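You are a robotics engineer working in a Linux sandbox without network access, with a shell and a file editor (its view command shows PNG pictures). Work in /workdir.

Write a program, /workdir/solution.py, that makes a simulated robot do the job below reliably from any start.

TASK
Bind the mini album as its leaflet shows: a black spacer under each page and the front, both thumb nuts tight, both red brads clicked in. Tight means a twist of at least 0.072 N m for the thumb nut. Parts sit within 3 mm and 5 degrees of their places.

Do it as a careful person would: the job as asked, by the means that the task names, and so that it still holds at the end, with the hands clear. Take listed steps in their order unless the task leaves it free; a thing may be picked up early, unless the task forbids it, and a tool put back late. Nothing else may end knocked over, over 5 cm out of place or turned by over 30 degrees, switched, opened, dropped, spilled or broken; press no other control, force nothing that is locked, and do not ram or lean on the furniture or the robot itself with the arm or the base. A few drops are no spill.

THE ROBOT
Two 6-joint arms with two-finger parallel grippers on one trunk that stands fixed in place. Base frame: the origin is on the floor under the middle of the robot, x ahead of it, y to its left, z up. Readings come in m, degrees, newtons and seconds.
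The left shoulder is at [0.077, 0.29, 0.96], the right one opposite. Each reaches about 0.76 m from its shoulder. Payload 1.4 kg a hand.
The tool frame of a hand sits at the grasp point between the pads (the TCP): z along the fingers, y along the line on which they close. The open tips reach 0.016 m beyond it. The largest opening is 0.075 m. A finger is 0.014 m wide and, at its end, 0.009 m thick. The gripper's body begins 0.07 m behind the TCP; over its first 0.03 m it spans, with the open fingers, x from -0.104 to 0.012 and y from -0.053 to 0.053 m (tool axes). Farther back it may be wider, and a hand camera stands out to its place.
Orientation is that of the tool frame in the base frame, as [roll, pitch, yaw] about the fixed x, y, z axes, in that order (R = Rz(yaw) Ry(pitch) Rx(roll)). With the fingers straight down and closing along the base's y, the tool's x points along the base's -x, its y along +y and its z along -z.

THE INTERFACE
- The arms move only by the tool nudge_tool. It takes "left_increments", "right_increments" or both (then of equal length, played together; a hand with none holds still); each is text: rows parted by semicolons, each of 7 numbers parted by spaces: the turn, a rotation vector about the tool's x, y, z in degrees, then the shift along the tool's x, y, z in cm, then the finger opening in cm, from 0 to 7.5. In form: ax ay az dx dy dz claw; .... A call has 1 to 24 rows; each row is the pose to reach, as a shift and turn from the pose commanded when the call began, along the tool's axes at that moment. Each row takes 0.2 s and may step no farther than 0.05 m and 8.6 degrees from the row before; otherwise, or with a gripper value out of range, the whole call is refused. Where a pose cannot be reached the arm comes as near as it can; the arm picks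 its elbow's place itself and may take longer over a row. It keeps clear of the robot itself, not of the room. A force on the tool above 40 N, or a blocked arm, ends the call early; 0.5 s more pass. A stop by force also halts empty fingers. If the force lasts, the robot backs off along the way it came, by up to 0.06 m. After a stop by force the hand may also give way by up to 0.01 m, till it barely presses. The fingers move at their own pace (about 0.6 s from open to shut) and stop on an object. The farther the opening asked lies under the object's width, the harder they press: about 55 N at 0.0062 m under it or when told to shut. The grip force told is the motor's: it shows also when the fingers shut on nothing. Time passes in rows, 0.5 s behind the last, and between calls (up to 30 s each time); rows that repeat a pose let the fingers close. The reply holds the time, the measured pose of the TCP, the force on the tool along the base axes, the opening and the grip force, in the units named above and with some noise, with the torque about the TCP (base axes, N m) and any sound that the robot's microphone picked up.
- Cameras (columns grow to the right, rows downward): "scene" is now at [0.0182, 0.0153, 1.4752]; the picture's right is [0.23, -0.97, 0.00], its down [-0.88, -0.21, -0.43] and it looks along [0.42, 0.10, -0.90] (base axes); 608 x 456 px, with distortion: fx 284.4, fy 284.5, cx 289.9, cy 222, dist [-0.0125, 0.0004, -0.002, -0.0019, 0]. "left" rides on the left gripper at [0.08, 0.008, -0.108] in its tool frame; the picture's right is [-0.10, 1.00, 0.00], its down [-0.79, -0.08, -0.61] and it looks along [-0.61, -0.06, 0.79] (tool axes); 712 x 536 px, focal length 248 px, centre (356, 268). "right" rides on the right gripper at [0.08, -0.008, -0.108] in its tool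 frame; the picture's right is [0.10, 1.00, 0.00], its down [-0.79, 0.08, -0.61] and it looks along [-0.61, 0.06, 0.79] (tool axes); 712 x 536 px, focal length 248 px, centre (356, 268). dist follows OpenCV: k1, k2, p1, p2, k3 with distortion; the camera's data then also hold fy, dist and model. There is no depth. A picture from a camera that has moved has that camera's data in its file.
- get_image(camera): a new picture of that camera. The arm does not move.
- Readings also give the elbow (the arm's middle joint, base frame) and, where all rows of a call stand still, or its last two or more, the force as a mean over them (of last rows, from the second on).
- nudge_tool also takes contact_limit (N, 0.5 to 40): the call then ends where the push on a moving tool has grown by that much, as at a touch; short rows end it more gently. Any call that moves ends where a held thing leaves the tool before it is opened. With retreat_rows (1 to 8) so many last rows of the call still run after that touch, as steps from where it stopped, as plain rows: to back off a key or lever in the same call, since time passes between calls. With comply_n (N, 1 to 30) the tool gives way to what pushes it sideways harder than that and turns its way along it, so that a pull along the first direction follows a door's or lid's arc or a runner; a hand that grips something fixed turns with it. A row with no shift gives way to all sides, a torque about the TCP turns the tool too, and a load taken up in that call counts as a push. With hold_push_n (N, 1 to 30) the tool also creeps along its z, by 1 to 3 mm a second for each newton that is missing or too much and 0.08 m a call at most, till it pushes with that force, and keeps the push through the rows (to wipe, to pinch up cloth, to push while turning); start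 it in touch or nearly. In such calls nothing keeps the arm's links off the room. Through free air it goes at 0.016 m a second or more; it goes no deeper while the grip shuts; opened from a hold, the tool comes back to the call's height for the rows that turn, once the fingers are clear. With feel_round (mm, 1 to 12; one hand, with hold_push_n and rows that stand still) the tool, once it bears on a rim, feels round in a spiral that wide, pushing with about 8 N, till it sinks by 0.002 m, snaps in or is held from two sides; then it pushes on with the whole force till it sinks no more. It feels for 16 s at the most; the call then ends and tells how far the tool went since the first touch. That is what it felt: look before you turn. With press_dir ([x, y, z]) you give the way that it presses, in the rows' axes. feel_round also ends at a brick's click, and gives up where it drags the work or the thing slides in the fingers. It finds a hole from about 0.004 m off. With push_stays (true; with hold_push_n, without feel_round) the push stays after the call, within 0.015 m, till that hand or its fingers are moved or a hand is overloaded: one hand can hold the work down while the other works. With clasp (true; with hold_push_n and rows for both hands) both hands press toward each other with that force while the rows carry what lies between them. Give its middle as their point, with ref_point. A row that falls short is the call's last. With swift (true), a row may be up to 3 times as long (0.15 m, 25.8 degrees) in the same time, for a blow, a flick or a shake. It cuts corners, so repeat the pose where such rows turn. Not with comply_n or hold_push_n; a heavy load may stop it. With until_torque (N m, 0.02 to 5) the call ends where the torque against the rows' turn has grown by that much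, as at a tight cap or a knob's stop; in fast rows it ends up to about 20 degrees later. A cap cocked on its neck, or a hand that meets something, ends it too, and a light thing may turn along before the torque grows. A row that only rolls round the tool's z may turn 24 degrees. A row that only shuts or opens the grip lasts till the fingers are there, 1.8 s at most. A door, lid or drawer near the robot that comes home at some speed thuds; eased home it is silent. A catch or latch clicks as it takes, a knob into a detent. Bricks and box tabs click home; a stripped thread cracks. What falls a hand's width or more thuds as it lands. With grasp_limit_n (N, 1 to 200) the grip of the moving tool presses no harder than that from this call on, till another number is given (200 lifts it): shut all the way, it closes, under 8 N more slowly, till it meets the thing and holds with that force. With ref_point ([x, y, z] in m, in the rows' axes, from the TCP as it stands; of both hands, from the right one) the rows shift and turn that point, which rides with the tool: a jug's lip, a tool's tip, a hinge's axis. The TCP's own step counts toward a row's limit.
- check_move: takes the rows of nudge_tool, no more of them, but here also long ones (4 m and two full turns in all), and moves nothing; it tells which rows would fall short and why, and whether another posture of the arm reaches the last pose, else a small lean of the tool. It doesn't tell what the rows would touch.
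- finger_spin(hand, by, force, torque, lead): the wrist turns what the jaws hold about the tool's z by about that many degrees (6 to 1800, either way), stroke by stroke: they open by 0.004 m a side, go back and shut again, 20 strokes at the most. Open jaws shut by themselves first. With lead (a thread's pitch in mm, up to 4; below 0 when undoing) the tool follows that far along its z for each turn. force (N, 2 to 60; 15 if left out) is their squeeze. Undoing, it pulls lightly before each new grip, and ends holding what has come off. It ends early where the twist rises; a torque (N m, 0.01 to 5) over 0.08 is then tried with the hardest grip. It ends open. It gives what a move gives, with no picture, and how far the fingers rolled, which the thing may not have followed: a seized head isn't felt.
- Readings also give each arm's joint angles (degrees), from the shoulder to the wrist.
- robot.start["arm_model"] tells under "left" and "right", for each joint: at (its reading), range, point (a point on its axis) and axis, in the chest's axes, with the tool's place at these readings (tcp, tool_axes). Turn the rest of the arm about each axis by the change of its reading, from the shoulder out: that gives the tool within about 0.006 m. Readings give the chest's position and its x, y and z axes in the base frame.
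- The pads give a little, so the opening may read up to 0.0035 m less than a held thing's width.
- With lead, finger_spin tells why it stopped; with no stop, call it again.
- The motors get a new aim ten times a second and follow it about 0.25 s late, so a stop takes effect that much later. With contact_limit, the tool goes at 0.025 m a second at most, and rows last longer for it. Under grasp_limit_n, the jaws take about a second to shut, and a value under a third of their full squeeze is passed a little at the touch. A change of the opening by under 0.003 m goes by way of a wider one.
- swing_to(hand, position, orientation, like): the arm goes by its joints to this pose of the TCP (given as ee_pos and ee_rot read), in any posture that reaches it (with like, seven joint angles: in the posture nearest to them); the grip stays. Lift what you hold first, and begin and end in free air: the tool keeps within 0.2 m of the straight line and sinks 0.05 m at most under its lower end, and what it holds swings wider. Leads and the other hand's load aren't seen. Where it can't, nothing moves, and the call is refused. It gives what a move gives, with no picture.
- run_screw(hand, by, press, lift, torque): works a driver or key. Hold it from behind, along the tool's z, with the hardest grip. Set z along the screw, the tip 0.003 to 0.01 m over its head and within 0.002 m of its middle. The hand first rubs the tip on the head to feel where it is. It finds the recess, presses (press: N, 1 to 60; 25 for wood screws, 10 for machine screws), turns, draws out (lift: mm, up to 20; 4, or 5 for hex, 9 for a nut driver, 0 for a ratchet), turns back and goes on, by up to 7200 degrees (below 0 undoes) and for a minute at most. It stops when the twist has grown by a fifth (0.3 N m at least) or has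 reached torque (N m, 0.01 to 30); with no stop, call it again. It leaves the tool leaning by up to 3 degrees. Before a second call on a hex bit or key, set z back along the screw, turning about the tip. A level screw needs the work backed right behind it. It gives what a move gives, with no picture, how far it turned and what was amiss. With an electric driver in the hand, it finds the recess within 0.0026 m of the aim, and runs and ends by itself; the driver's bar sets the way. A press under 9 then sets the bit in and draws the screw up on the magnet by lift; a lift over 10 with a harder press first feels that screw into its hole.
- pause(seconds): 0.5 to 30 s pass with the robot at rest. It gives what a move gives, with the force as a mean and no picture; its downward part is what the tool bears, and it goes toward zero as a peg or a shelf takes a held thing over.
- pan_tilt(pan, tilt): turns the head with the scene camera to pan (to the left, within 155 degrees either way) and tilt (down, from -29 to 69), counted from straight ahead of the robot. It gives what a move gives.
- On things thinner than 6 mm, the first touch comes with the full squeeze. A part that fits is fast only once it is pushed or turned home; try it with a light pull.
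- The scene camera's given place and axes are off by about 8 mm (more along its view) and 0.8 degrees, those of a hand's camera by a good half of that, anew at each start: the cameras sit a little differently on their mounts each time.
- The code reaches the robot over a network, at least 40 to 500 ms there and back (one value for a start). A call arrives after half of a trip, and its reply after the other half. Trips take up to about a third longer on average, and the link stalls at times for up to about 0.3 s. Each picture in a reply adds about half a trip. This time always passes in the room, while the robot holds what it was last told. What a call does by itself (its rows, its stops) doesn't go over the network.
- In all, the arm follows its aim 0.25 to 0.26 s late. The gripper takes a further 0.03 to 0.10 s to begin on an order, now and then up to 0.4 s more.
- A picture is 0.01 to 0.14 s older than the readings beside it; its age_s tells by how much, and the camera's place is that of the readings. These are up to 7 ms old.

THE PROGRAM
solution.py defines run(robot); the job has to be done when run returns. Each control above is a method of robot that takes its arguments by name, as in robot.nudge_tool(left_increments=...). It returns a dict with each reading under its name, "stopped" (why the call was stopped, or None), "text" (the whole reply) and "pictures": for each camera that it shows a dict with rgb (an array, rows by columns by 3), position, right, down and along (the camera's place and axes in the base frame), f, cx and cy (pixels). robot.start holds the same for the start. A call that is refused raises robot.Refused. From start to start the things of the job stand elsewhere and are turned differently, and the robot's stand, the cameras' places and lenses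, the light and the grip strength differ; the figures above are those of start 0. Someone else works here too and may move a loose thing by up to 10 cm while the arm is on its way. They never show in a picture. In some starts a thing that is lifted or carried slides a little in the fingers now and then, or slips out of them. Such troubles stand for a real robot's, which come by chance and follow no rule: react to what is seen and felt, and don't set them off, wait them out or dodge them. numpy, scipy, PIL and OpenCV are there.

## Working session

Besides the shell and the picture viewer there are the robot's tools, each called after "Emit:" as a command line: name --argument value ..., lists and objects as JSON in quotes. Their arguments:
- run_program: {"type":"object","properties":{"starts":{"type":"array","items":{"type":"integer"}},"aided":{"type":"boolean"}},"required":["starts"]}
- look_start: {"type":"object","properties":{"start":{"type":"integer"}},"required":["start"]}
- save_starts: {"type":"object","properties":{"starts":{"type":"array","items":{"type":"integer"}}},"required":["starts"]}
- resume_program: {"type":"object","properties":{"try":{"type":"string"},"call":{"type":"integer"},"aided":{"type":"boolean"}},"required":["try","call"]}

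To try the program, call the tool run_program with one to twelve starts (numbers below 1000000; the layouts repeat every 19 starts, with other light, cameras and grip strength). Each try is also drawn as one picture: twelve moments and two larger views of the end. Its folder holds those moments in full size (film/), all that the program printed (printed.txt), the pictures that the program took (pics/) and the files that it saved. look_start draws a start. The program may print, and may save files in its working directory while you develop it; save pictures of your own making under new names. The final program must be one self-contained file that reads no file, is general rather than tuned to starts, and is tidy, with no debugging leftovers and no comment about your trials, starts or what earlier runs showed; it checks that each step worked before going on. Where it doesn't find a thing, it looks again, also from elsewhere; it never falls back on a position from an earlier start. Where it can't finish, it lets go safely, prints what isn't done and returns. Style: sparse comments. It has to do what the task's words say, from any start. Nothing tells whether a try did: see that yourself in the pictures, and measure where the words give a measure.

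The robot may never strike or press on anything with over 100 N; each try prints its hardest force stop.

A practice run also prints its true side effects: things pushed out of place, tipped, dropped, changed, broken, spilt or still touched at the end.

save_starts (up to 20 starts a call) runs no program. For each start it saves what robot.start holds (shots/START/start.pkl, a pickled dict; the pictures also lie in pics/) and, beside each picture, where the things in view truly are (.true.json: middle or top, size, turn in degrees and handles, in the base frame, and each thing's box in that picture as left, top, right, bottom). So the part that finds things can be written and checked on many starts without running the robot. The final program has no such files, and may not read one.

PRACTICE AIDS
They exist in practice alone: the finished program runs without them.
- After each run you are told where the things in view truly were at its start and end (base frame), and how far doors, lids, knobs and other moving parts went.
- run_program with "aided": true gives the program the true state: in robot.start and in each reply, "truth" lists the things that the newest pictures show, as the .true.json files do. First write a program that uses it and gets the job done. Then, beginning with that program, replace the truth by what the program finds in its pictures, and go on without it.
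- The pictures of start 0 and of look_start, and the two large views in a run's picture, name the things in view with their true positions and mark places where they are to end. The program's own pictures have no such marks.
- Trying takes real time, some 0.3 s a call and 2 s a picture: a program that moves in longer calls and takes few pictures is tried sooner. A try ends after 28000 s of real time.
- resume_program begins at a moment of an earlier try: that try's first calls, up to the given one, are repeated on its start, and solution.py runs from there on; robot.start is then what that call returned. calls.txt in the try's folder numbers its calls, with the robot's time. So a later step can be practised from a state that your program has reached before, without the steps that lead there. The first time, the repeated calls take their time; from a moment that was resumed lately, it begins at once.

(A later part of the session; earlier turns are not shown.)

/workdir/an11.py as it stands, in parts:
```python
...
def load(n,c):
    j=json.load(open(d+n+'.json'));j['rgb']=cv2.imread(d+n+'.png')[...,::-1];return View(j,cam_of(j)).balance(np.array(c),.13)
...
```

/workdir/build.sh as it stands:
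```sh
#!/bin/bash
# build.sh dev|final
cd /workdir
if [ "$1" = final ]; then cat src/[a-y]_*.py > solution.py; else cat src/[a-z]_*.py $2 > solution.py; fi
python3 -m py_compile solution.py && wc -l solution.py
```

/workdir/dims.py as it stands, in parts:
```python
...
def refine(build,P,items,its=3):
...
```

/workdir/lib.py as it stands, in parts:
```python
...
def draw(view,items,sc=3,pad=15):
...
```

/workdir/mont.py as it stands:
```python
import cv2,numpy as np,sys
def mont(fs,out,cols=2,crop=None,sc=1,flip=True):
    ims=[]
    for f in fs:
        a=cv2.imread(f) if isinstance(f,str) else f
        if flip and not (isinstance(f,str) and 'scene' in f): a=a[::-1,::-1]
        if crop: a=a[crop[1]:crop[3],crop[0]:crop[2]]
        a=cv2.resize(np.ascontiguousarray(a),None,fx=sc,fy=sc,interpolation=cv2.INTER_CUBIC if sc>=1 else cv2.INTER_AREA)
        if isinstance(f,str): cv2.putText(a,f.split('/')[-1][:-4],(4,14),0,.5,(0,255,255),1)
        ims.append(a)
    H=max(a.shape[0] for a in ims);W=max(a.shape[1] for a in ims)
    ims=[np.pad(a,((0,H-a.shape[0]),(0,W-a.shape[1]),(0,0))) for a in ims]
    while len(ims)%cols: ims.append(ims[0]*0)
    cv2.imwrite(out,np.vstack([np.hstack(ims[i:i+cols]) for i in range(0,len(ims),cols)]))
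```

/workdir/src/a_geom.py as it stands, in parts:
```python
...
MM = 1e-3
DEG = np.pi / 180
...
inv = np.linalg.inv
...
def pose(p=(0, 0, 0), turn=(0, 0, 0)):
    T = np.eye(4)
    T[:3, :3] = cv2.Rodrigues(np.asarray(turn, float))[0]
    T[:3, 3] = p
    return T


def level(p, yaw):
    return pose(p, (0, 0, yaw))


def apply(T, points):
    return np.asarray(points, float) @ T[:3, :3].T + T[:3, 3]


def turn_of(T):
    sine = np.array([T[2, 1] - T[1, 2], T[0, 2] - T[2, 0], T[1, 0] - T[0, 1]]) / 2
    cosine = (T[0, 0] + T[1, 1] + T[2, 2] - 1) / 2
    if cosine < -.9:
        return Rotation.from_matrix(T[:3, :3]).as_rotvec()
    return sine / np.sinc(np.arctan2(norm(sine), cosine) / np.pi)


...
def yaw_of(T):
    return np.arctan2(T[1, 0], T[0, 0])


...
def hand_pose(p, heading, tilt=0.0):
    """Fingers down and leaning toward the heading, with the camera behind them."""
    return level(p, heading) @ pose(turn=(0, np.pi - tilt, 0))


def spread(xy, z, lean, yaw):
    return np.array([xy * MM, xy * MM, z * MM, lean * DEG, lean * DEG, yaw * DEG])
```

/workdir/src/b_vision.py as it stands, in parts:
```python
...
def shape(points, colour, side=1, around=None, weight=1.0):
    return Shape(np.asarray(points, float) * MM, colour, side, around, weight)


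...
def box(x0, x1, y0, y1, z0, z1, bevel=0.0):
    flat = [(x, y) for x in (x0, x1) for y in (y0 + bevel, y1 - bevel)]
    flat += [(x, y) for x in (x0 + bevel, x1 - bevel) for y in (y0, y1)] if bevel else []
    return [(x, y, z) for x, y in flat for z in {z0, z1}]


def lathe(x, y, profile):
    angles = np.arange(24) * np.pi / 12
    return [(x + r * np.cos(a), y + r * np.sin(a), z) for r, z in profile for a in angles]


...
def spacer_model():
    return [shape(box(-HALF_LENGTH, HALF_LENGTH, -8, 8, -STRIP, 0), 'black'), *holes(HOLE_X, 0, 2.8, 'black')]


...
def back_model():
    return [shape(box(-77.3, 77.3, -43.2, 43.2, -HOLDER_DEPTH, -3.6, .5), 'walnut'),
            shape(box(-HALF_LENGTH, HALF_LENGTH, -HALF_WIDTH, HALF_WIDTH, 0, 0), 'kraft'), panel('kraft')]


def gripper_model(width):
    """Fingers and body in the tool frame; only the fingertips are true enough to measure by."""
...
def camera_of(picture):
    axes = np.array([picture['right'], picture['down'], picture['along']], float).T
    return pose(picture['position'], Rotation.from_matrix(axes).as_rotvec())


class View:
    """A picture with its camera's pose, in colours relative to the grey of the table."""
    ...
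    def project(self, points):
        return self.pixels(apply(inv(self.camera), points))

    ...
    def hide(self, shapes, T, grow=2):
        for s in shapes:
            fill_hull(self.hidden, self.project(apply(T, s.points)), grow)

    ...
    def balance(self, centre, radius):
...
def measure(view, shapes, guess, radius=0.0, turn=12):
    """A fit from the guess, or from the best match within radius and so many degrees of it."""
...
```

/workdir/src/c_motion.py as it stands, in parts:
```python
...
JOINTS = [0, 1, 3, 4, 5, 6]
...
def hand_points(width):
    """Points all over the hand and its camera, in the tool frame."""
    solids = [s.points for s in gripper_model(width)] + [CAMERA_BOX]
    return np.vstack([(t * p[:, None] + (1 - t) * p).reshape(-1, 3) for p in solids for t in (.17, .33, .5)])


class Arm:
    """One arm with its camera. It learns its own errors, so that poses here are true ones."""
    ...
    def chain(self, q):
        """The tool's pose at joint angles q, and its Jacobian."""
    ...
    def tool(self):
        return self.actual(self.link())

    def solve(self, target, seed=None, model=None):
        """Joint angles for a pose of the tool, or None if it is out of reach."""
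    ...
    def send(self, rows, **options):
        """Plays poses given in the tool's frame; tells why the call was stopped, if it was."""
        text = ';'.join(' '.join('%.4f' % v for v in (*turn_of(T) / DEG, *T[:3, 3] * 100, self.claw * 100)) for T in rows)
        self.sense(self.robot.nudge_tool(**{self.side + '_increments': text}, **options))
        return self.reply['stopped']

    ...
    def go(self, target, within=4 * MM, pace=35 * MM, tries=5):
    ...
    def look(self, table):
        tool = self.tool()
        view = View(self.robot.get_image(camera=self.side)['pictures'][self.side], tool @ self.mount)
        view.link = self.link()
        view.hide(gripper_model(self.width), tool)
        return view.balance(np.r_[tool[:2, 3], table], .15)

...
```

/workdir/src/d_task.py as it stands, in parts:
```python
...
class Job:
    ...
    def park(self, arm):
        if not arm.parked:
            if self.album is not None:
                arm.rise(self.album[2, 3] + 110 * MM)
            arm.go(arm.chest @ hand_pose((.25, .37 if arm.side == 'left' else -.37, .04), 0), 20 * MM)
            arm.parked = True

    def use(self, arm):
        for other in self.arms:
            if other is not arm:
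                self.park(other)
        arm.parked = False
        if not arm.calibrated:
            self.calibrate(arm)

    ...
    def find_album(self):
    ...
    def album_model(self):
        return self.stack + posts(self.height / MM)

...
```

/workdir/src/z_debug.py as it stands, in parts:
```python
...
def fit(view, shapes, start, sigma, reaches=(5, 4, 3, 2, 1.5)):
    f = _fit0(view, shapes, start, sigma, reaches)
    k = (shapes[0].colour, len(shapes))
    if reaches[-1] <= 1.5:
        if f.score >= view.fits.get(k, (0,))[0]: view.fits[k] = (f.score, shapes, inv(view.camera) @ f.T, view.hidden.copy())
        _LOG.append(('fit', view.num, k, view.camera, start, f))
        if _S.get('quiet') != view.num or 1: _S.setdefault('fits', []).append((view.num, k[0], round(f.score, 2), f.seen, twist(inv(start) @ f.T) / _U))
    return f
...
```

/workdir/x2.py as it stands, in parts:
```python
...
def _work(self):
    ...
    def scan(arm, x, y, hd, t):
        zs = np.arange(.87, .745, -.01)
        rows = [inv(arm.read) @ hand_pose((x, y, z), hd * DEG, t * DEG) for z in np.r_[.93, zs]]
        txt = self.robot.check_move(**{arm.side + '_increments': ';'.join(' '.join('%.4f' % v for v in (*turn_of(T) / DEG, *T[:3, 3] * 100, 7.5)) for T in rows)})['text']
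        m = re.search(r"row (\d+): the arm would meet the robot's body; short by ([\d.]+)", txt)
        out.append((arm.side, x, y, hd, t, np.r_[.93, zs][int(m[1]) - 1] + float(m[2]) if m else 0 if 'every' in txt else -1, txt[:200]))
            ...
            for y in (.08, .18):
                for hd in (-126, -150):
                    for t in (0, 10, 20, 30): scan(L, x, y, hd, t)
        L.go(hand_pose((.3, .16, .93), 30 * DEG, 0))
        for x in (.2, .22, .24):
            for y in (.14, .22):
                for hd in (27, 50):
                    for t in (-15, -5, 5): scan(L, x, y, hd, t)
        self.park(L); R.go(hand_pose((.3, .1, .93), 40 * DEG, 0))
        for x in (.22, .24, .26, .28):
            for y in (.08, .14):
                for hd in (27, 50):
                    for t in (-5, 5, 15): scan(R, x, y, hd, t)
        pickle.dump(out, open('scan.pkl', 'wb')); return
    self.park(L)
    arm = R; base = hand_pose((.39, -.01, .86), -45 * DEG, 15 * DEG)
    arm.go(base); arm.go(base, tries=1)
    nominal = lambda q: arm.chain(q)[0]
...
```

View /workdir/v/a.png

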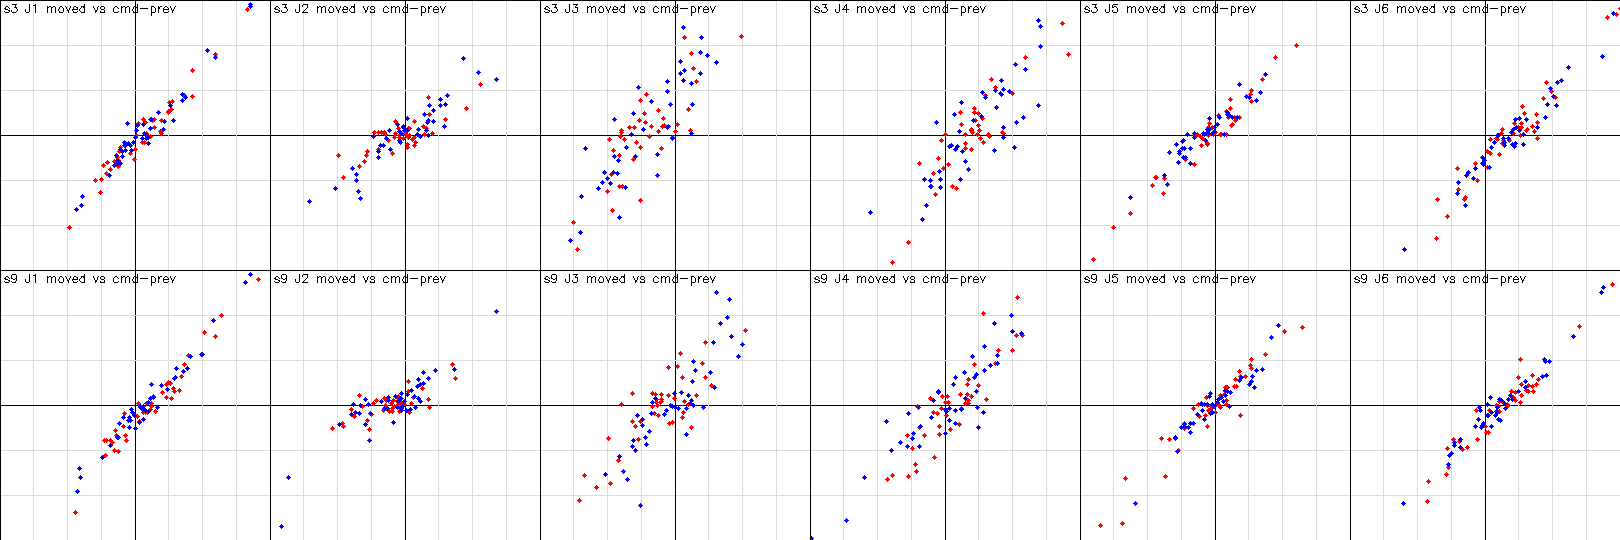

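```bash
cd /workdir; cat > an17.py <<'E'
from lib import *
class R:
    def __init__(s,n): s.start=pickle.load(open(f'shots/{n}/start.pkl','rb'))
for s in (3,9):
    arm=Arm(R(s),'right');q0=arm.solve(hand_pose((.39, -.01, .86), -45 * DEG, 15 * DEG));J=arm.chain(q0)[1];print(q0/DEG)
    D=pickle.load(open(f'runs/007_start{s}/dyn.pkl','rb'))
    L=[l for l in pickle.load(open(f'runs/007_start{s}/log.pkl','rb')) if l[0]=='sense' and l[1]=='right'][-len(D):]
    tag=np.array([d[0] for d in D]);c=np.array([d[1] for d in D]);m=np.array([d[2] for d in D]);lag=c-m
    e=(level((0,0,0),-41*DEG)[:3,:3]@(J@lag.T)[:3]).T/MM
    for t in ('ramp1','ramp4','dA','dB','dC','oneway'): print(s,t,'sd radial,tang,z',e[tag==t].std(0),'rot',((J@lag.T)[3:].T/DEG)[tag==t].std(0))
    k=np.isin(tag,['dA','dB','dC']);print(np.corrcoef(lag[k].T)[1:4,1:4])
    for i in np.where(tag=='dB')[0]: print((lag[i]-lag[k].mean(0))/DEG,e[i]-e[k].mean(0),D[i][4],L[i][5])
E
python3 an17.py
```

```text
[ 41.37  40.57  75.65  62.82 104.97  86.25]
3 ramp1 sd radial,tang,z [1.01 1.29 1.9 ] rot [0.22 0.23 0.2 ]
3 ramp4 sd radial,tang,z [0.81 1.03 1.94] rot [0.21 0.28 0.21]
3 dA sd radial,tang,z [0.59 0.36 1.03] rot [0.11 0.11 0.12]
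3 dB sd radial,tang,z [0.52 0.73 1.  ] rot [0.09 0.05 0.12]
3 dC sd radial,tang,z [0.54 0.97 1.02] rot [0.12 0.1  0.17]
3 oneway sd radial,tang,z [0.49 0.59 0.75] rot [0.11 0.1  0.11]
[[ 1.   -0.53  0.25]
 [-0.53  1.   -0.87]
 [ 0.25 -0.87  1.  ]]
[ 0.11  0.02  0.13 -0.15  0.17 -0.21] [-0.22  0.33 -0.68] [3.4, 4.2, -0.6] [0.01, 0.0, -0.03]
[ 0.09  0.1  -0.05 -0.06  0.06  0.08] [ 0.38  0.52 -0.52] [-1.6, -1.9, -0.8] [0.03, 0.01, 0.01]
[-0.02  0.11 -0.14 -0.    0.11 -0.07] [ 0.48 -0.5  -0.22] [-1.5, -1.9, -1.1] [0.01, 0.03, -0.02]
[-0.09  0.2   0.17 -0.28  0.05 -0.12] [-0.11 -0.86 -2.2 ] [-1.1, -0.1, -0.5] [-0.02, -0.01, 0.0]
[-0.17  0.19 -0.57  0.37 -0.05 -0.11] [ 0.98 -1.19  1.04] [-5.3, -5.8, -1.6] [0.03, -0.02, 0.05]
[-0.02  0.02 -0.22  0.13  0.1  -0.07] [ 0.52 -0.46  0.79] [0.6, -0.5, -2.8] [0.01, 0.0, -0.04]
[-0.02 -0.02  0.15 -0.04  0.09  0.07] [-0.53 -0.42 -0.48] [-2.2, -1.3, -0.5] [0.03, 0.01, 0.03]
[ 0.15 -0.1   0.04  0.09  0.03  0.1 ] [-0.36  1.08  0.56] [-1.6, -0.3, 1.1] [-0.01, -0.02, 0.0]
[ 0.09 -0.34  0.31 -0.02 -0.08  0.16] [-0.8   0.92  1.16] [1.2, 1.5, -0.3] [-0.02, -0.01, 0.05]
[-0.03  0.02  0.12 -0.23  0.01 -0.1 ] [ 0.24 -0.3  -0.67] [-1.3, -1.3, 0.8] [-0.01, 0.0, 0.0]
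[ 0.13  0.04 -0.18  0.01 -0.05  0.19] [0.98 1.16 0.5 ] [1.2, -0.2, -0.4] [-0.03, -0.01, 0.0]
[ 0.06  0.12  0.07 -0.14  0.07  0.16] [ 0.14  0.28 -1.19] [-0.8, -0.9, -0.5] [0.03, -0.05, 0.01]
[ 0.01  0.05  0.2  -0.3   0.04 -0.23] [ 0.01 -0.07 -1.23] [-1.3, -1.2, -0.5] [0.01, 0.01, -0.01]
[ 0.11  0.04 -0.35  0.24 -0.06 -0.1 ] [0.62 0.98 1.2 ] [4.2, 2.8, 0.3] [0.0, -0.04, -0.03]
[ 41.36  40.56  75.72  62.75 104.97  86.24]
9 ramp1 sd radial,tang,z [1.18 1.09 2.15] rot [0.29 0.29 0.19]
9 ramp4 sd radial,tang,z [0.71 0.87 1.9 ] rot [0.19 0.28 0.21]
9 dA sd radial,tang,z [0.46 0.43 0.57] rot [0.1  0.13 0.13]
9 dB sd radial,tang,z [0.45 0.39 0.5 ] rot [0.06 0.13 0.06]
9 dC sd radial,tang,z [0.41 0.56 1.05] rot [0.08 0.08 0.09]
9 oneway sd radial,tang,z [0.45 0.43 0.72] rot [0.17 0.1  0.11]
[[ 1.   -0.65  0.43]
 [-0.65  1.   -0.87]
 [ 0.43 -0.87  1.  ]]
[-0.09 -0.21  0.35 -0.14 -0.06 -0.  ] [-0.91 -0.56  0.01] [6.2, 4.8, 0.4] [-0.01, 0.11, 0.04]
[-0.04 -0.13  0.17 -0.03  0.04 -0.03] [-0.55 -0.39  0.24] [-5.4, -5.3, -0.3] [0.0, -0.1, -0.02]
[ 0.05 -0.13  0.24 -0.14  0.08  0.11] [-0.34  0.12 -0.05] [-0.5, -0.9, 0.1] [0.0, 0.0, 0.0]
[ 0.06  0.05 -0.09  0.14  0.03  0.14] [-0.13  0.39 -0.02] [1.8, 1.5, 0.3] [0.02, 0.01, 0.04]
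[-0.14 -0.01 -0.19  0.33 -0.06 -0.13] [-0.49 -0.9   0.89] [-3.0, -2.1, -0.6] [0.06, -0.05, 0.0]
[-0.05 -0.05  0.06  0.09  0.08  0.05] [-0.57 -0.63  0.1 ] [1.2, 1.1, -0.4] [-0.01, 0.01, 0.01]
[ 0.01 -0.    0.08 -0.14  0.15  0.07] [ 0.26 -0.36 -0.3 ] [-0.6, -1.1, 0.3] [0.03, -0.02, 0.0]
[-0.02  0.09 -0.04  0.2  -0.07  0.01] [-0.8   0.09 -0.51] [1.0, 0.7, 0.5] [-0.02, -0.04, 0.0]
[ 0.01  0.   -0.08  0.04 -0.    0.11] [0.34 0.09 0.32] [-1.4, -1.4, 1.0] [0.02, 0.02, 0.01]
[ 0.03 -0.24  0.12 -0.09  0.08  0.04] [ 0.19 -0.01  1.21] [-0.3, 0.4, -0.3] [0.03, 0.01, 0.01]
[-0.05  0.19 -0.23  0.3  -0.04  0.03] [-0.38 -0.26 -0.4 ] [-0.2, -0.7, -0.6] [0.0, 0.0, 0.0]
[-0.01  0.05 -0.08  0.09 -0.05  0.  ] [-0.08  0.07 -0.03] [-0.1, -0.2, -0.2] [-0.01, 0.01, 0.03]
[-0.02  0.06 -0.28  0.13  0.01 -0.15] [ 0.69 -0.16  0.75] [-1.5, -0.2, -0.3] [0.01, 0.03, 0.01]
[ 0.12 -0.13  0.31 -0.18  0.12  0.03] [-0.62  0.54 -0.41] [2.0, 1.2, -0.1] [-0.01, 0.02, -0.04]
```

```bash
cd /workdir; cat > an17.py <<'E'
from lib import *
from scipy.optimize import brentq
class R:
    def __init__(s,n): s.start=pickle.load(open(f'shots/{n}/start.pkl','rb'))
def sl(s,d,d0): return np.sign(d)+(s-np.sign(d))*np.exp(-abs(d)/d0)
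arm=Arm(R(3),'right');q0=arm.solve(hand_pose((.39, -.01, .86), -45 * DEG, 15 * DEG));J=arm.chain(q0)[1]
def errs(D,j,db,d0):
    k=[d for d in D if d[0] in('ramp1','ramp4','still','pause')]
    c=np.array([d[1][j] for d in k])/DEG;m=np.array([d[2][j] for d in k])/DEG;s=0;out=[]
    for dc,dm,d in zip(np.diff(c),np.diff(m),k[1:]):
        p=brentq(lambda x:x+db*(sl(s,x,d0)-s)-dc,-9,9)
        if d[0][0]=='r':out.append(dm-p)
        s=sl(s,dm,d0)
    return np.array(out)
DD=[pickle.load(open(f'runs/007_start{s}/dyn.pkl','rb')) for s in (3,9)];E=[];E0=[]
for j in range(6):
    for D in DD+[None]:
        f=lambda x:np.concatenate([errs(d,j,abs(x[0]),abs(x[1])+1e-3) for d in ([D] if D else DD)])
        r=least_squares(f,[.25,.15],bounds=([0,0],[1,.6]));print('J%d'%(j+1),r.x,round(r.fun.std(),3),'none',round(f([0,1]).std(),3),end=' | ')
    print();E.append(r.fun);E0.append(f([0,1]))
for X in (E,E0): print((level((0,0,0),-41*DEG)[:3,:3]@(J@(np.array(X)*DEG))[:3]).std(1)/MM)
E
python3 an17.py
```

```text
J1 [0.17 0.22] 0.101 none 0.174 | J1 [0.11 0.12] 0.114 none 0.161 | J1 [0.15 0.19] 0.11 none 0.167 | 
J2 [0.88 0.46] 0.17 none 0.321 | J2 [1.   0.31] 0.187 none 0.373 | J2 [0.94 0.35] 0.181 none 0.348 | 
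J3 [0.  0.6] 0.378 none 0.378 | J3 [0.17 0.6 ] 0.31 none 0.319 | J3 [0.03 0.01] 0.348 none 0.35 | 
J4 [0.17 0.6 ] 0.363 none 0.374 | J4 [0.3 0.6] 0.307 none 0.339 | J4 [0.23 0.6 ] 0.337 none 0.357 | 
J5 [0.26 0.3 ] 0.147 none 0.234 | J5 [0.18 0.16] 0.161 none 0.233 | J5 [0.21 0.21] 0.155 none 0.233 | 
J6 [0.12 0.12] 0.17 none 0.208 | J6 [0.18 0.17] 0.144 none 0.209 | J6 [0.15 0.16] 0.159 none 0.209 | 
[1.08 0.85 1.37]
[1.2  1.36 2.52]
```

```bash
cd /workdir; python3 - <<'E'
s=open('x2.py').read()
s=s.replace("R.go(hand_pose((.3, .1, .93), 40 * DEG, 0))","pickle.dump(out, open('scan.pkl', 'wb')); R.go(hand_pose((.3, .08, .88), 40 * DEG, .15))")
s=s.replace("zs = np.arange(.87, .745, -.01)","zs = np.arange(.85, .745, -.01)").replace(".93, zs",".88, zs")
a=s.index("    self.park(L)\n    arm = R")
s=s[:a]+'''    self.find_album(); arm = R; self.use(arm)
    base = self.album @ hand_pose((0, 0, .07), 0, 10 * DEG)
    arm.go(base); arm.go(base, tries=1)
    cmd = np.eye(4); r0 = arm.read
    def play(Ts, tag, pic=True):
        nonlocal cmd
        arm.send([inv(cmd) @ T for T in Ts]); cmd = Ts[-1]; f = v = None
        if pic: v = arm.look(self.table); f = measure(v, self.album_model(), self.album)
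        dyn.append(dict(tag=tag, cmd=r0 @ cmd, read=arm.read, q=arm.q, raw=arm.reply['right_joint angles'], F=arm.reply['right_wrist_force'], lag=arm.lag, cam=v and camera_of(v.picture), rel=v and inv(v.camera) @ f.T, score=f and f.score, tool=arm.tool()))
    for k in range(14):
        play([pose((0, 0, -z * MM)) for z in (4, 8, 8, 6, 4, 2, 1, 0)], 'same', k < 8)
    for k in range(10):
        play([pose((0, 0, -z * MM)) for z in (4, 8, 8, 6, 4, 2, 1, 0, 0, 0, 0)], 'samehold', False)
    for k in range(12): play([cmd @ pose((0, 0, -.3 * MM))], 'tiny', False)
    for k in range(12): play([cmd @ pose((0, .3 * MM, 0))], 'tiny', False)
    for k in range(45):
        goal = pose(.5 * cmd[:3, 3] + rng.normal(size=3) * MM * rng.choice([1, 3]))
        play([pose((cmd[:3, 3] + goal[:3, 3]) / 2), goal], 'rand')
    pickle.dump((dyn, self.album, arm.mount, arm.errors), open('dyn.pkl', 'wb'))
Job.work = _work
'''
open('x2.py','w').write(s)
E
./build.sh dev x2.py
```

```text
1089 solution.py
```

Emit:
run_program --starts '[0,9]'

```text
start 0: the program ran to its end; ended at 29 s after 154 calls; force stops 0; side effects: none; picture: runs/008_start0/film.png
truly, at the start (base frame, m): spacer strip middle [0.412, 0.16, 0.76], turned 38.0 degrees; album page middle [0.259, 0.115, 0.761], turned -143.0 degrees; spacer strip middle [0.441, 0.123, 0.76], turned 38.0 degrees; album page middle [0.59, -0.182, 0.761], turned 58.0 degrees; spacer strip middle [0.47, 0.086, 0.76], turned 38.0 degrees; album page middle [0.514, -0.134, 0.761], turned 58.0 degrees; spacer strip middle [0.498, 0.049, 0.76], turned 38.0 degrees; album page middle [0.206, 0.188, 0.761], turned -143.0 degrees; spacer strip middle [0.527, 0.012, 0.76], turned 38.0 degrees; album front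 middle [0.328, 0.275, 0.759], turned -45.0 degrees; thumb nut middle [0.578, -0.046, 0.752], turned -148.0 degrees; berry brad middle [0.624, -0.009, 0.757], turned -148.0 degrees; thumb nut middle [0.683, -0.138, 0.752], turned -134.0 degrees; berry brad middle [0.65, -0.052, 0.757], turned -148.0 degrees; page rest middle [0.233, 0.152, 0.751], turned -53.0 degrees; album back middle [0.377, -0.026, 0.778], turned -45.0 degrees
truly, at the end (base frame, m): spacer strip middle [0.412, 0.16, 0.76], turned 38.0 degrees; album page middle [0.259, 0.115, 0.761], turned -143.0 degrees; spacer strip middle [0.441, 0.123, 0.76], turned 38.0 degrees; album page middle [0.59, -0.182, 0.761], turned 58.0 degrees; spacer strip middle [0.47, 0.086, 0.76], turned 38.0 degrees; album page middle [0.514, -0.134, 0.761], turned 58.0 degrees; spacer strip middle [0.498, 0.049, 0.76], turned 38.0 degrees; album page middle [0.206, 0.188, 0.761], turned -143.0 degrees; spacer strip middle [0.527, 0.012, 0.76], turned 38.0 degrees; album front middle [0.328, 0.275, 0.759], turned -45.0 degrees; thumb nut middle [0.578, -0.046, 0.752], turned -148.0 degrees; berry brad middle [0.624, -0.009, 0.757], turned -148.0 degrees; thumb nut middle [0.683, -0.138, 0.752], turned -134.0 degrees; berry brad middle [0.65, -0.052, 0.757], turned -148.0 degrees; page rest middle [0.233, 0.152, 0.751], turned -53.0 degrees; album back middle [0.377, -0.026, 0.778], turned -45.0 degrees
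truly, parts that move: red gift box right lid wing turns from 90 (shut) to 0 (open) degrees: 0 at the start, 0 to 0 on the way, 0 at the end

start 9: the program ran to its end; ended at 206 s after 161 calls; force stops 0; side effects: none; picture: runs/008_start9/film.png
truly, at the start (base frame, m): spacer strip middle [0.411, 0.162, 0.76], turned 44.0 degrees; album page middle [0.268, 0.123, 0.761], turned -140.0 degrees; spacer strip middle [0.444, 0.128, 0.76], turned 44.0 degrees; album page middle [0.563, -0.186, 0.761], turned 49.0 degrees; spacer strip middle [0.476, 0.094, 0.76], turned 44.0 degrees; album page middle [0.495, -0.128, 0.761], turned 49.0 degrees; spacer strip middle [0.509, 0.06, 0.76], turned 44.0 degrees; album page middle [0.21, 0.192, 0.761], turned -140.0 degrees; spacer strip middle [0.541, 0.026, 0.76], turned 44.0 degrees; album front middle [0.319, 0.286, 0.759], turned -37.0 degrees; thumb nut middle [0.597, -0.076, 0.752], turned -132.0 degrees; berry brad middle [0.637, -0.037, 0.757], turned -126.0 degrees; thumb nut middle [0.62, 0.024, 0.752], turned -111.0 degrees; berry brad middle [0.677, -0.066, 0.757], turned -126.0 degrees; page rest middle [0.239, 0.157, 0.751], turned -50.0 degrees; album back middle [0.377, -0.026, 0.778], turned -45.0 degrees
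truly, at the end (base frame, m): spacer strip middle [0.411, 0.162, 0.76], turned 44.0 degrees; album page middle [0.268, 0.123, 0.761], turned -140.0 degrees; spacer strip middle [0.444, 0.128, 0.76], turned 44.0 degrees; album page middle [0.563, -0.186, 0.761], turned 49.0 degrees; spacer strip middle [0.476, 0.094, 0.76], turned 44.0 degrees; album page middle [0.495, -0.128, 0.761], turned 49.0 degrees; spacer strip middle [0.509, 0.06, 0.76], turned 44.0 degrees; album page middle [0.21, 0.192, 0.761], turned -140.0 degrees; spacer strip middle [0.541, 0.026, 0.76], turned 44.0 degrees; album front middle [0.319, 0.286, 0.759], turned -37.0 degrees; thumb nut middle [0.62, 0.024, 0.752], turned -111.0 degrees; album back middle [0.377, -0.026, 0.778], turned -45.0 degrees; spacer rest middle [0.476, 0.094, 0.751], turned -46.0 degrees; page rest middle [0.529, -0.157, 0.751], turned -41.0 degrees; page rest middle [0.239, 0.157, 0.751], turned -50.0 degrees; red gift box right lid wing middle [0.205, 0.432, 0.746], turned to 0.0 degrees (shut 90.0, open 0.0)
truly, parts that move: red gift box right lid wing turns from 90 (shut) to 0 (open) degrees: 0 at the start, 0 to 0 on the way, 0 at the end
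```

```bash
cd /workdir; cat > an18.py <<'E'
from lib import *
class R:
    def __init__(s,n): s.start=pickle.load(open(f'shots/{n}/start.pkl','rb'))
D,A,mount,err=pickle.load(open('runs/008_start9/dyn.pkl','rb'))
arm=Arm(R(9),'right');arm.errors=err.copy();arm.errors[18:]=0;U=spread(1,1,1,1)
Ai=inv(level((0,0,0),yaw_of(A)))
def d(T,B): return np.r_[Ai[:3,:3]@(T-B)[:3,3],Ai[:3,:3]@turn_of(T@inv(B))]/U
r0=D[0]['read'];v0=A@inv(D[0]['rel'])@inv(mount);c0=D[0]['cam']@inv(inv(r0)@D[0]['cam'])
for e in D[:48]:
    v=d(A@inv(e['rel'])@inv(mount),v0) if e['rel'] is not None else ''
    print(e['tag'][:5],'cmd',d(e['cmd'],D[0]['cmd'])[:3],'read',d(e['read'],r0)[:3],np.array(e['raw'])[JOINTS],'vis',v, '' if e['cam'] is None else d(e['cam']@inv(inv(r0)@D[0]['cam']),r0)[:3])
E_=[e for e in D if e['tag']=='rand']
vis=np.array([d(A@inv(e['rel'])@inv(mount),v0) for e in E_]);rd=np.array([d(e['read'],r0) for e in E_]);cm=np.array([d(e['cmd'],r0) for e in E_]);ca=np.array([d(e['cam']@inv(inv(r0)@D[0]['cam']),r0) for e in E_])
raw=np.array([d(arm.chain(np.radians(e['raw'])[JOINTS])[0],r0) for e in E_]);tl=np.array([d(e['tool'],r0) for e in E_])
for n,x in dict(read=rd,cmd=cm,cam=ca,raw=raw,tool=tl,avg=(rd+ca+raw)/3).items(): print(n,'vis-x sd',(vis-x).std(0))
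print('read-raw',(rd-raw).std(0),'read-cam',(rd-ca).std(0),'cam-raw',(ca-raw).std(0))
E
python3 an18.py | cut -c1-190
```

```text
same cmd [0. 0. 0.] read [0. 0. 0.] [38.8 39.4 84.9 55.4 99.5 81.4] vis [ 0.  0.  0. -0.  0.  0.] [-0.  0.  0.]
same cmd [0. 0. 0.] read [-0.14  0.14  0.2 ] [38.8 39.4 84.9 55.4 99.5 81.4] vis [-0.79  0.43  0.23 -0.23  0.02  0.05] [-0.44  0.14  0.2 ]
same cmd [0. 0. 0.] read [-0.07 -0.07 -0.3 ] [38.8 39.4 85.  55.3 99.5 81.4] vis [-0.86 -0.05 -0.57 -0.07 -0.03  0.13] [-0.15 -0.22 -0.4 ]
same cmd [0. 0. 0.] read [-0.85 -0.15 -1.2 ] [38.9 39.4 85.2 55.2 99.5 81.4] vis [-0.96 -0.16 -1.1  -0.23  0.01  0.11] [-0.61 -0.58 -1.08]
same cmd [0. 0. 0.] read [-0.84 -0.71 -0.9 ] [38.9 39.4 85.2 55.4 99.5 81.4] vis [-1.08 -0.62 -0.99 -0.39  0.01  0.13] [-0.27 -1.09 -0.92]
same cmd [0. 0. 0.] read [-0.63 -1.07 -1.4 ] [38.8 39.4 85.3 55.2 99.5 81.4] vis [-1.08 -1.06 -1.33 -0.34  0.05  0.17] [-0.5  -1.61 -1.32]
same cmd [0. 0. 0.] read [-0.85  0.28  0.4 ] [38.9 39.4 84.9 55.5 99.5 81.4] vis [-1.    0.12  0.33 -0.08  0.01  0.16] [-0.45 -0.11  0.29]
same cmd [0. 0. 0.] read [-1.34 -0.79  0.1 ] [38.9 39.4 85.  55.6 99.5 81.5] vis [-1.47 -0.48 -0.03 -0.46  0.    0.16] [-1.04 -0.96  0.23]
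same cmd [0. 0. 0.] read [-1.34 -0.65 -0.4 ] [39.  39.4 85.1 55.4 99.5 81.5] vis  
same cmd [0. 0. 0.] read [-1.06 -0.64 -0.2 ] [38.9 39.4 85.  55.5 99.5 81.5] vis  
same cmd [0. 0. 0.] read [-1.06 -0.5  -0.3 ] [38.9 39.4 85.1 55.4 99.5 81.5] vis  
same cmd [0. 0. 0.] read [-1.2  -0.22 -0.5 ] [38.9 39.4 85.1 55.3 99.5 81.5] vis  
same cmd [0. 0. 0.] read [-0.99 -0.57 -1.3 ] [38.9 39.4 85.2 55.3 99.5 81.5] vis  
same cmd [0. 0. 0.] read [-1.68 -2.27 -2.6 ] [39.  39.4 85.6 55.2 99.5 81.5] vis  
sameh cmd [0. 0. 0.] read [-1.4  -1.57 -2.  ] [39.  39.4 85.4 55.2 99.5 81.5] vis  
sameh cmd [0. 0. 0.] read [-1.27 -0.86 -1.3 ] [38.9 39.4 85.3 55.3 99.5 81.5] vis  
sameh cmd [0. 0. 0.] read [-1.62 -0.22 -0.8 ] [39.  39.4 85.1 55.3 99.5 81.5] vis  
sameh cmd [0. 0. 0.] read [-1.   0.7  0.2] [38.9 39.4 84.8 55.5 99.5 81.5] vis  
sameh cmd [0. 0. 0.] read [-1.06  0.35 -0.3 ] [38.9 39.4 85.  55.4 99.5 81.5] vis  
sameh cmd [0. 0. 0.] read [-0.99  0.13 -0.6 ] [38.9 39.4 85.  55.4 99.5 81.5] vis  
sameh cmd [0. 0. 0.] read [-0.92  0.77 -0.1 ] [38.9 39.4 84.9 55.4 99.5 81.5] vis  
sameh cmd [0. 0. 0.] read [-1.27 -0.72 -1.1 ] [38.9 39.4 85.1 55.5 99.5 81.5] vis  
sameh cmd [0. 0. 0.] read [-1.2  -0.79 -1.4 ] [38.9 39.4 85.1 55.4 99.5 81.5] vis  
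sameh cmd [0. 0. 0.] read [-1.62 -0.79 -1.2 ] [39.  39.4 85.1 55.4 99.5 81.5] vis  
tiny cmd [-0.05  0.    0.3 ] read [-1.62 -0.79 -1.2 ] [39.  39.4 85.1 55.4 99.5 81.5] vis  
tiny cmd [-0.1   0.01  0.59] read [-1.69 -1.   -1.3 ] [39.  39.4 85.1 55.5 99.5 81.5] vis  
tiny cmd [-0.15  0.01  0.89] read [-1.69 -0.86 -1.2 ] [39.  39.4 85.1 55.5 99.5 81.5] vis  
tiny cmd [-0.2   0.01  1.18] read [-1.69 -0.86 -1.2 ] [39.  39.4 85.1 55.5 99.5 81.5] vis  
tiny cmd [-0.25  0.02  1.48] read [-1.69 -0.86 -1.2 ] [39.  39.4 85.1 55.5 99.5 81.5] vis  
tiny cmd [-0.3   0.02  1.78] read [-0.91 -1.07 -1.1 ] [38.9 39.4 85.1 55.5 99.5 81.4] vis  
tiny cmd [-0.34  0.02  2.07] read [-1.27 -1.   -1.1 ] [38.9 39.4 85.1 55.5 99.5 81.4] vis  
tiny cmd [-0.39  0.03  2.37] read [-1.2  -0.93 -1.1 ] [38.9 39.4 85.1 55.5 99.5 81.4] vis  
tiny cmd [-0.44  0.03  2.66] read [-1.2  -0.93 -1.1 ] [38.9 39.4 85.1 55.5 99.5 81.4] vis  
tiny cmd [-0.49  0.03  2.96] read [-1.2  -0.93 -1.1 ] [38.9 39.4 85.1 55.5 99.5 81.4] vis  
tiny cmd [-0.54  0.04  3.26] read [-1.4  -1.28 -0.8 ] [38.9 39.4 85.  55.6 99.5 81.4] vis  
tiny cmd [-0.59  0.04  3.55] read [-1.48 -1.21 -0.8 ] [39.  39.4 85.  55.6 99.5 81.4] vis  
tiny cmd [-0.6   0.34  3.55] read [-1.48 -1.21 -0.8 ] [39.  39.4 85.  55.6 99.5 81.4] vis  
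tiny cmd [-0.62  0.64  3.54] read [-1.97 -1.15 -0.6 ] [39.  39.4 85.  55.7 99.5 81.4] vis  
tiny cmd [-0.63  0.94  3.53] read [-1.9  -1.07 -0.5 ] [39.  39.4 85.  55.7 99.5 81.4] vis  
tiny cmd [-0.65  1.24  3.53] read [-1.9  -1.07 -0.5 ] [39.  39.4 85.  55.7 99.5 81.4] vis  
tiny cmd [-0.66  1.54  3.52] read [-1.84  0.27  0.2 ] [39.  39.5 84.7 55.7 99.5 81.4] vis  
tiny cmd [-0.67  1.84  3.52] read [-1.91  0.34  0.2 ] [39.  39.5 84.7 55.7 99.5 81.4] vis  
tiny cmd [-0.69  2.14  3.51] read [-2.35  2.18  1.7 ] [39.1 39.6 84.1 56.  99.5 81.5] vis  
tiny cmd [-0.7   2.44  3.51] read [-1.78  2.04  1.7 ] [39.  39.6 84.1 56.  99.5 81.4] vis  
tiny cmd [-0.71  2.74  3.5 ] read [-1.92  2.04  1.7 ] [39.1 39.6 84.1 56.  99.5 81.4] vis  
tiny cmd [-0.73  3.04  3.49] read [-1.92  2.04  1.7 ] [39.1 39.6 84.1 56.  99.5 81.4] vis  
tiny cmd [-0.74  3.34  3.49] read [-1.78  2.04  1.8 ] [39.  39.7 84.  56.2 99.5 81.4] vis  
tiny cmd [-0.76  3.64  3.48] read [-1.78  2.04  1.8 ] [39.  39.7 84.  56.2 99.5 81.4] vis  
read vis-x sd [0.82 0.18 0.25 0.11 0.04 0.1 ]
cmd vis-x sd [1.51 0.82 2.14 0.35 0.05 0.07]
cam vis-x sd [0.77 0.16 0.25 0.1  0.02 0.09]
raw vis-x sd [0.78 0.3  0.33 0.12 0.03 0.09]
tool vis-x sd [0.25 0.17 0.25 0.11 0.04 0.05]
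avg vis-x sd [0.78 0.17 0.25 0.1  0.03 0.09]
read-raw [0.24 0.26 0.23 0.05 0.03 0.05] read-cam [0.21 0.16 0.18 0.03 0.03 0.04] cam-raw [0.29 0.29 0.25 0.06 0.01 0.04]
```

```bash
cd /workdir; python3 - <<'E'
from lib import *
S=pickle.load(open('runs/008_start0/scan.pkl','rb'));rows={}
for side,x,y,hd,t,z,txt in S:
    zz=[h for h in np.arange(.88,.745,-.002) if np.maximum(*(apply(hand_pose((x,y,h),hd*DEG,t*DEG),hand_points(.075))[:,[0,2]]-(.171,.855)).T).min()<0]
    rows.setdefault((side[0],hd,t),[]).append('%3d/%3d'%(z*1000 if z>=0 else -1,zz[0]*1000 if zz else 0))
for k,v in rows.items(): print(k,' '.join(v))
print([s[6][30:] for s in S if s[5]<0][:3])
E
```

```text
('l', -126, 0) 825/820 826/820 824/783 825/783   0/  0   0/  0   0/  0   0/  0
('l', -126, 10) 816/805 817/805 795/767 797/767   0/  0   0/  0   0/  0   0/  0
('l', -126, 20) 805/759 805/759   0/  0   0/  0   0/  0   0/  0   0/  0   0/  0
('l', -126, 30) 792/  0 793/  0   0/  0   0/  0   0/  0   0/  0   0/  0   0/  0
('l', -150, 0) 826/814 826/814 826/783 826/783   0/783   0/783   0/  0   0/  0
('l', -150, 10) 815/773 816/773 796/767 798/767   0/  0   0/  0   0/  0  -1/  0
('l', -150, 20) 803/759  -1/759   0/751  -1/751   0/  0  -1/  0   0/  0  -1/  0
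('l', -150, 30) 784/  0  -1/  0   0/  0  -1/  0   0/  0  -1/  0   0/  0  -1/  0
('l', 27, -15)   0/751   0/751   0/749   0/749   0/  0   0/  0
('l', 27, -5)   0/828   0/828   0/757   0/757   0/757   0/757
('l', 27, 5) 825/838 826/838 763/771 761/771 763/771 761/771
('l', 50, -15) 877/870 877/870   0/747   0/747   0/  0   0/  0
('l', 50, -5) 876/870 876/870   0/812   0/812   0/755   0/755
('l', 50, 5) 877/870 877/870 800/822 807/822 756/771 756/771
('r', 27, -5)   0/757  -1/757   0/757  -1/757   0/755  -1/755   0/  0  -1/  0
('r', 27, 5) 764/771 764/771 764/771 764/771   0/771   0/771   0/  0   0/  0
('r', 27, 15) 783/801 783/801 783/791 783/791 783/791 783/791 768/791 768/791
('r', 50, -5)   0/812  -1/812   0/755  -1/755   0/  0  -1/  0   0/  0  -1/  0
('r', 50, 5) 814/822 814/822   0/771   0/771   0/747   0/747   0/  0  -1/  0
('r', 50, 15) 831/832 832/832 777/791 778/791   0/791   0/791   0/  0   0/  0
['w 1, 2, 3, 4, 5, 6, 7, 8, 9, 10, 11, 12 (row 1: joint 6 at its end (1 is at the shoulder); short by 0.009 m and 3.0 degrees; no clear posture reaches the last pose from h', 'w 1, 2, 3, 4, 5, 6, 7, 8, 9, 10, 11, 12 (row 1: joint 6 at its end (1 is at the shoulder); short by 0.028 m and 10.0 degrees; no clear posture reaches the last pose from ', 'w 1, 2, 3, 4, 5, 6, 7, 8, 9, 10, 11, 12 (row 1: joint 6 at its end (1 is at the shoulder); short by 0.014 m and 5.0 degrees; no clear posture reaches the last pose from h']
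```

```bash
cd /workdir
cat > replay.py <<'E'
from lib import *
import os
class Run:
    def __init__(s,d):
        s.d=d='runs/'+d;s.L=pickle.load(open(d+'/log.pkl','rb'));s.looks={}
        P=sorted([f for f in os.listdir(d+'/pics') if f.endswith('.png') and 'scene' not in f and not f.startswith('000')],key=lambda f:int(f.split('_')[0]))
        for l,f in zip([l for l in s.L if l[0]=='look'],P): s.looks[l[1]]=(l,d+'/pics/'+f)
    def view(s,n):
        l,f=s.looks[n];j=json.load(open(f[:-4]+'.json'));j['rgb']=cv2.imread(f)[...,::-1]
        v=View(j,l[4]);v.tool,v.width,v.held,v.side,v.table=l[5],l[7],l[11],l[2],l[12];v.hide(gripper_model(l[7]),l[5]);return v.balance(np.r_[l[5][:2,3],l[12]],.15)
    def fits(s,n,colour):
        F=[l for l in s.L if l[0]=='fit' and l[1]==n and l[2][0]==colour]
        l=max(F,key=lambda l:l[5][2]);return s.looks[n][0][4]@inv(l[3])@l[5][0],l[5][2]
def crop(v,p,r,sc=6,gain=125):
    u=v.project(np.array(p)).astype(int);im=np.clip(v.rgb[...,::-1]*gain,0,255).astype('u1');im=np.pad(im,((200,200),(200,200),(0,0)));u=u+200
    return cv2.resize(im[u[1]-r[1]:u[1]+r[1],u[0]-r[0]:u[0]+r[0]],None,fx=sc,fy=sc,interpolation=cv2.INTER_CUBIC)
E
python3 - <<'E'
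from replay import *
r=Run('006_start3');ims=[]
for n in (14,13,21):
    v=r.view(n);T,_=r.fits(n,'walnut');ims.append(draw(v,[(back_model()[:2],T)],4,8))
mont([ims[0],ims[2]],'v/a.png',2,sc=.8)
E
```

```text
(no output)
```

View /workdir/v/a.png

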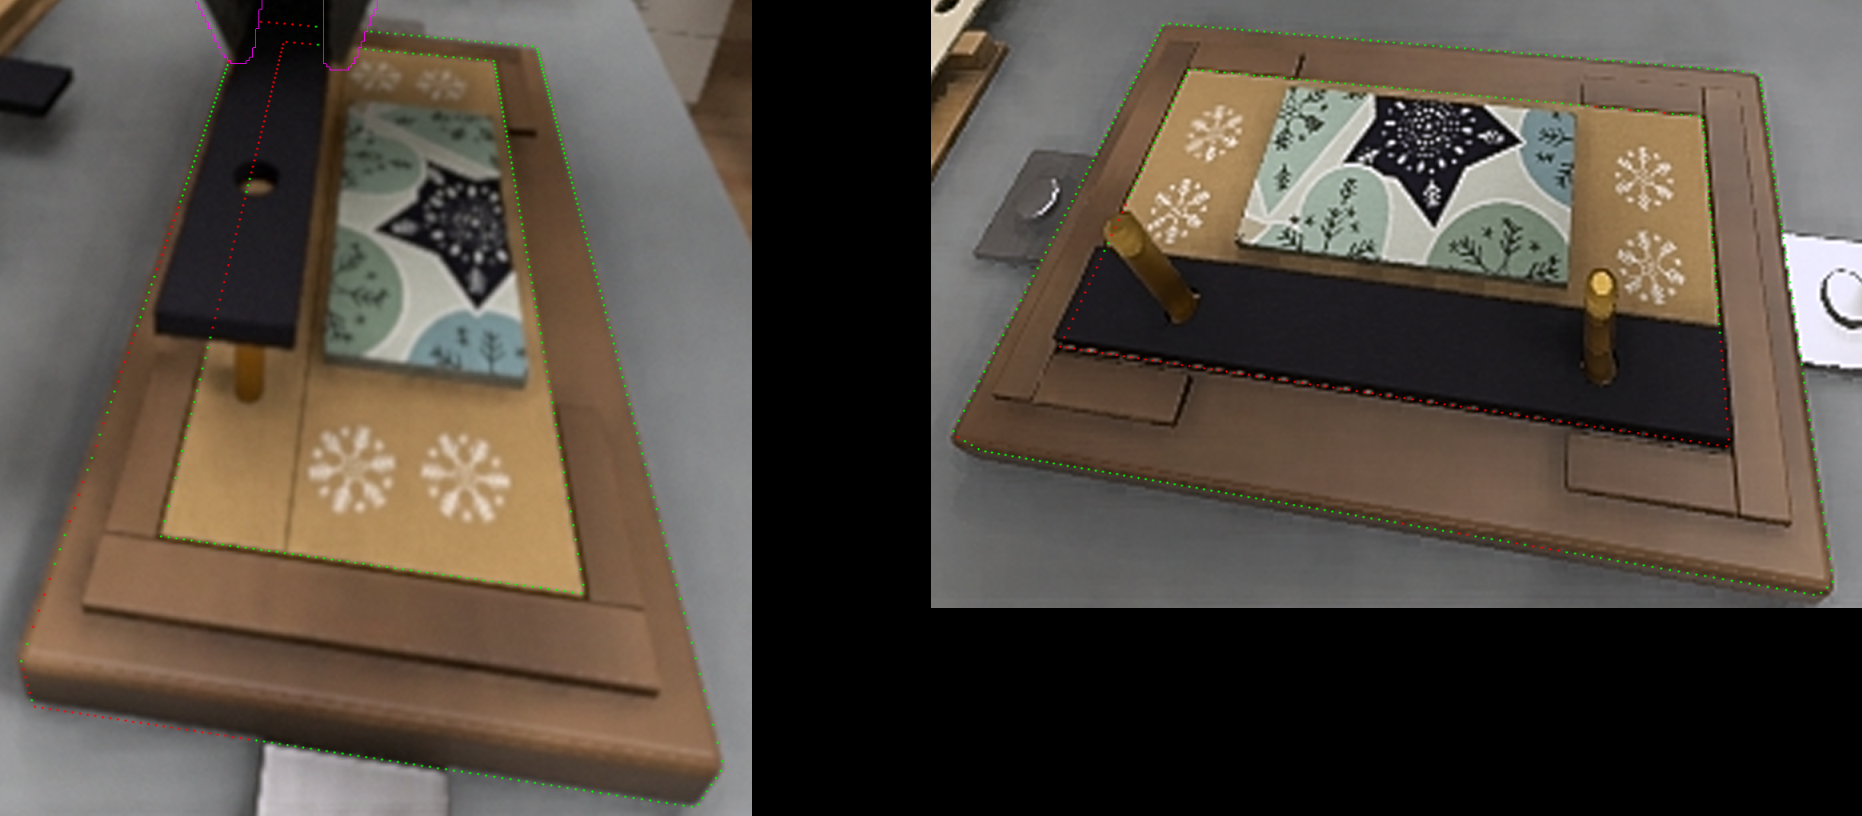

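```bash
cd /workdir; cat > an19.py <<'E'
from replay import *
from dims import *
items=[]
for d,ns in (('006_start3',(2,3,4,5,6,10,11,12,13,14,15)),('006_start0',(2,3,4,5,6,10,11,12)),('008_start9',(2,3,4,5,6,8))):
    r=Run(d)
    for n in ns:
        v=r.view(n);T,sc=r.fits(n,'walnut')
        if v.held is not None: v.hide(spacer_model(),r.fits(n,'black')[0])
        v.raw=None;items.append([v,T])
OUT=pickle.load(open('cal.pkl','rb'));k=0
for s in (0,3):
  LOG,PICS,M=pickle.load(open(f'runs/003_start{s}/log.pkl','rb'))
  for i,p in enumerate(PICS):
    if p['tag']=='grip':continue
    o=OUT[k];k+=1
    if i%23==0:
        mx=np.max([q['pic']['rgb'].mean(2) for q in PICS if q['h']==p['h'] and q['w']>.07],0); hid=cv2.dilate((mx<88).astype('u1'),np.ones((3,3)))
    if p['tag']!='view' or i%23 not in (3,5,6,9,10):continue
    v=View(p['pic'],o[7]);v.hidden=hid.copy();T=o[7]@o[5];v.balance(T[:3,3],.15);v.raw=None
    items.append([v,T])
def build(hx,hy,h0,h1,rt,rb,rc,by,px,py0,py1,pz,qx,qy,top):
    hold=sum([box(-hx+i,hx-i,-hy+i,hy-i,z,z,max(rc-.6*i,.01)) for i,z in ((rt,h1),(.3*rt,h1-.3*rt),(0,h1-rt),(0,h0+rb),(rb,h0))],[])
    return [shape(hold,'walnut'),shape(box(-62.5,62.5,-by,by,0,0),'kraft'),shape(box(-px,px,py0,py1,0,pz),'photo',-1,'kraft',.5)]+[shape(lathe(s*qx,qy,[(2.25,0),(2.5,top-1.6),(1.2,top)]),'brass',weight=2) for s in(-1,1)]
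P=dict(hx=77.5,hy=43.5,h0=-14.7,h1=-2.5,rt=2.5,rb=1,rc=1.5,by=29,px=33.9,py0=-24.7,py1=8.8,pz=4,qx=40,qy=20.6,top=39.8)
P=refine(build,P,items,5)
m=build(**P)
print(np.array([fit(v,m,T,spread(3,3,1.5,2),(2,1.5)).score for v,T in items]))
pickle.dump(P,open('P.pkl','wb'))
mont([draw(items[i][0],[(m,items[i][1])],3,8) for i in (9,2,-3)],'v/a.png',3)
E
time python3 an19.py
```

```text
0.337 {'hx': 77.41, 'hy': 43.58, 'h0': -14.81, 'h1': -3.25, 'rt': 1.1, 'rb': 0.89, 'rc': 1.19, 'by': 28.97, 'px': 33.86, 'py0': -24.75, 'py1': 8.88, 'pz': 4.04, 'qx': 40.06, 'qy': 20.57, 'top': 39.77}
0.303 {'hx': 77.39, 'hy': 43.69, 'h0': -14.66, 'h1': -3.33, 'rt': 0.98, 'rb': 1.04, 'rc': 1.13, 'by': 28.97, 'px': 33.85, 'py0': -24.75, 'py1': 8.9, 'pz': 4.05, 'qx': 40.08, 'qy': 20.56, 'top': 39.65}
0.276 {'hx': 77.44, 'hy': 43.82, 'h0': -14.52, 'h1': -3.23, 'rt': 1.24, 'rb': 1.18, 'rc': 1.22, 'by': 28.98, 'px': 33.85, 'py0': -24.76, 'py1': 8.91, 'pz': 4.06, 'qx': 40.09, 'qy': 20.57, 'top': 39.52}
0.265 {'hx': 77.48, 'hy': 43.9, 'h0': -14.44, 'h1': -3.18, 'rt': 1.41, 'rb': 1.26, 'rc': 1.31, 'by': 28.99, 'px': 33.85, 'py0': -24.76, 'py1': 8.91, 'pz': 4.05, 'qx': 40.1, 'qy': 20.58, 'top': 39.43}
0.258 {'hx': 77.51, 'hy': 43.95, 'h0': -14.38, 'h1': -3.15, 'rt': 1.54, 'rb': 1.32, 'rc': 1.38, 'by': 28.99, 'px': 33.84, 'py0': -24.77, 'py1': 8.9, 'pz': 4.06, 'qx': 40.09, 'qy': 20.58, 'top': 39.36}
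[0.98 0.95 0.96 0.97 0.96 0.94 0.92 0.9  0.9  0.87 0.94 0.98 0.97 0.99 0.96 0.97 0.96 0.93 0.95 0.99 0.98 0.56 0.98 0.98 0.97 0.97 0.96 1.   0.98 0.98 0.98 1.   0.71 0.98 0.99 0.94 0.92 0.98 0.97
 0.99 0.98 1.   0.97 0.96 0.97]
real	0m29.467s
user	0m27.521s
sys	0m1.168s
```

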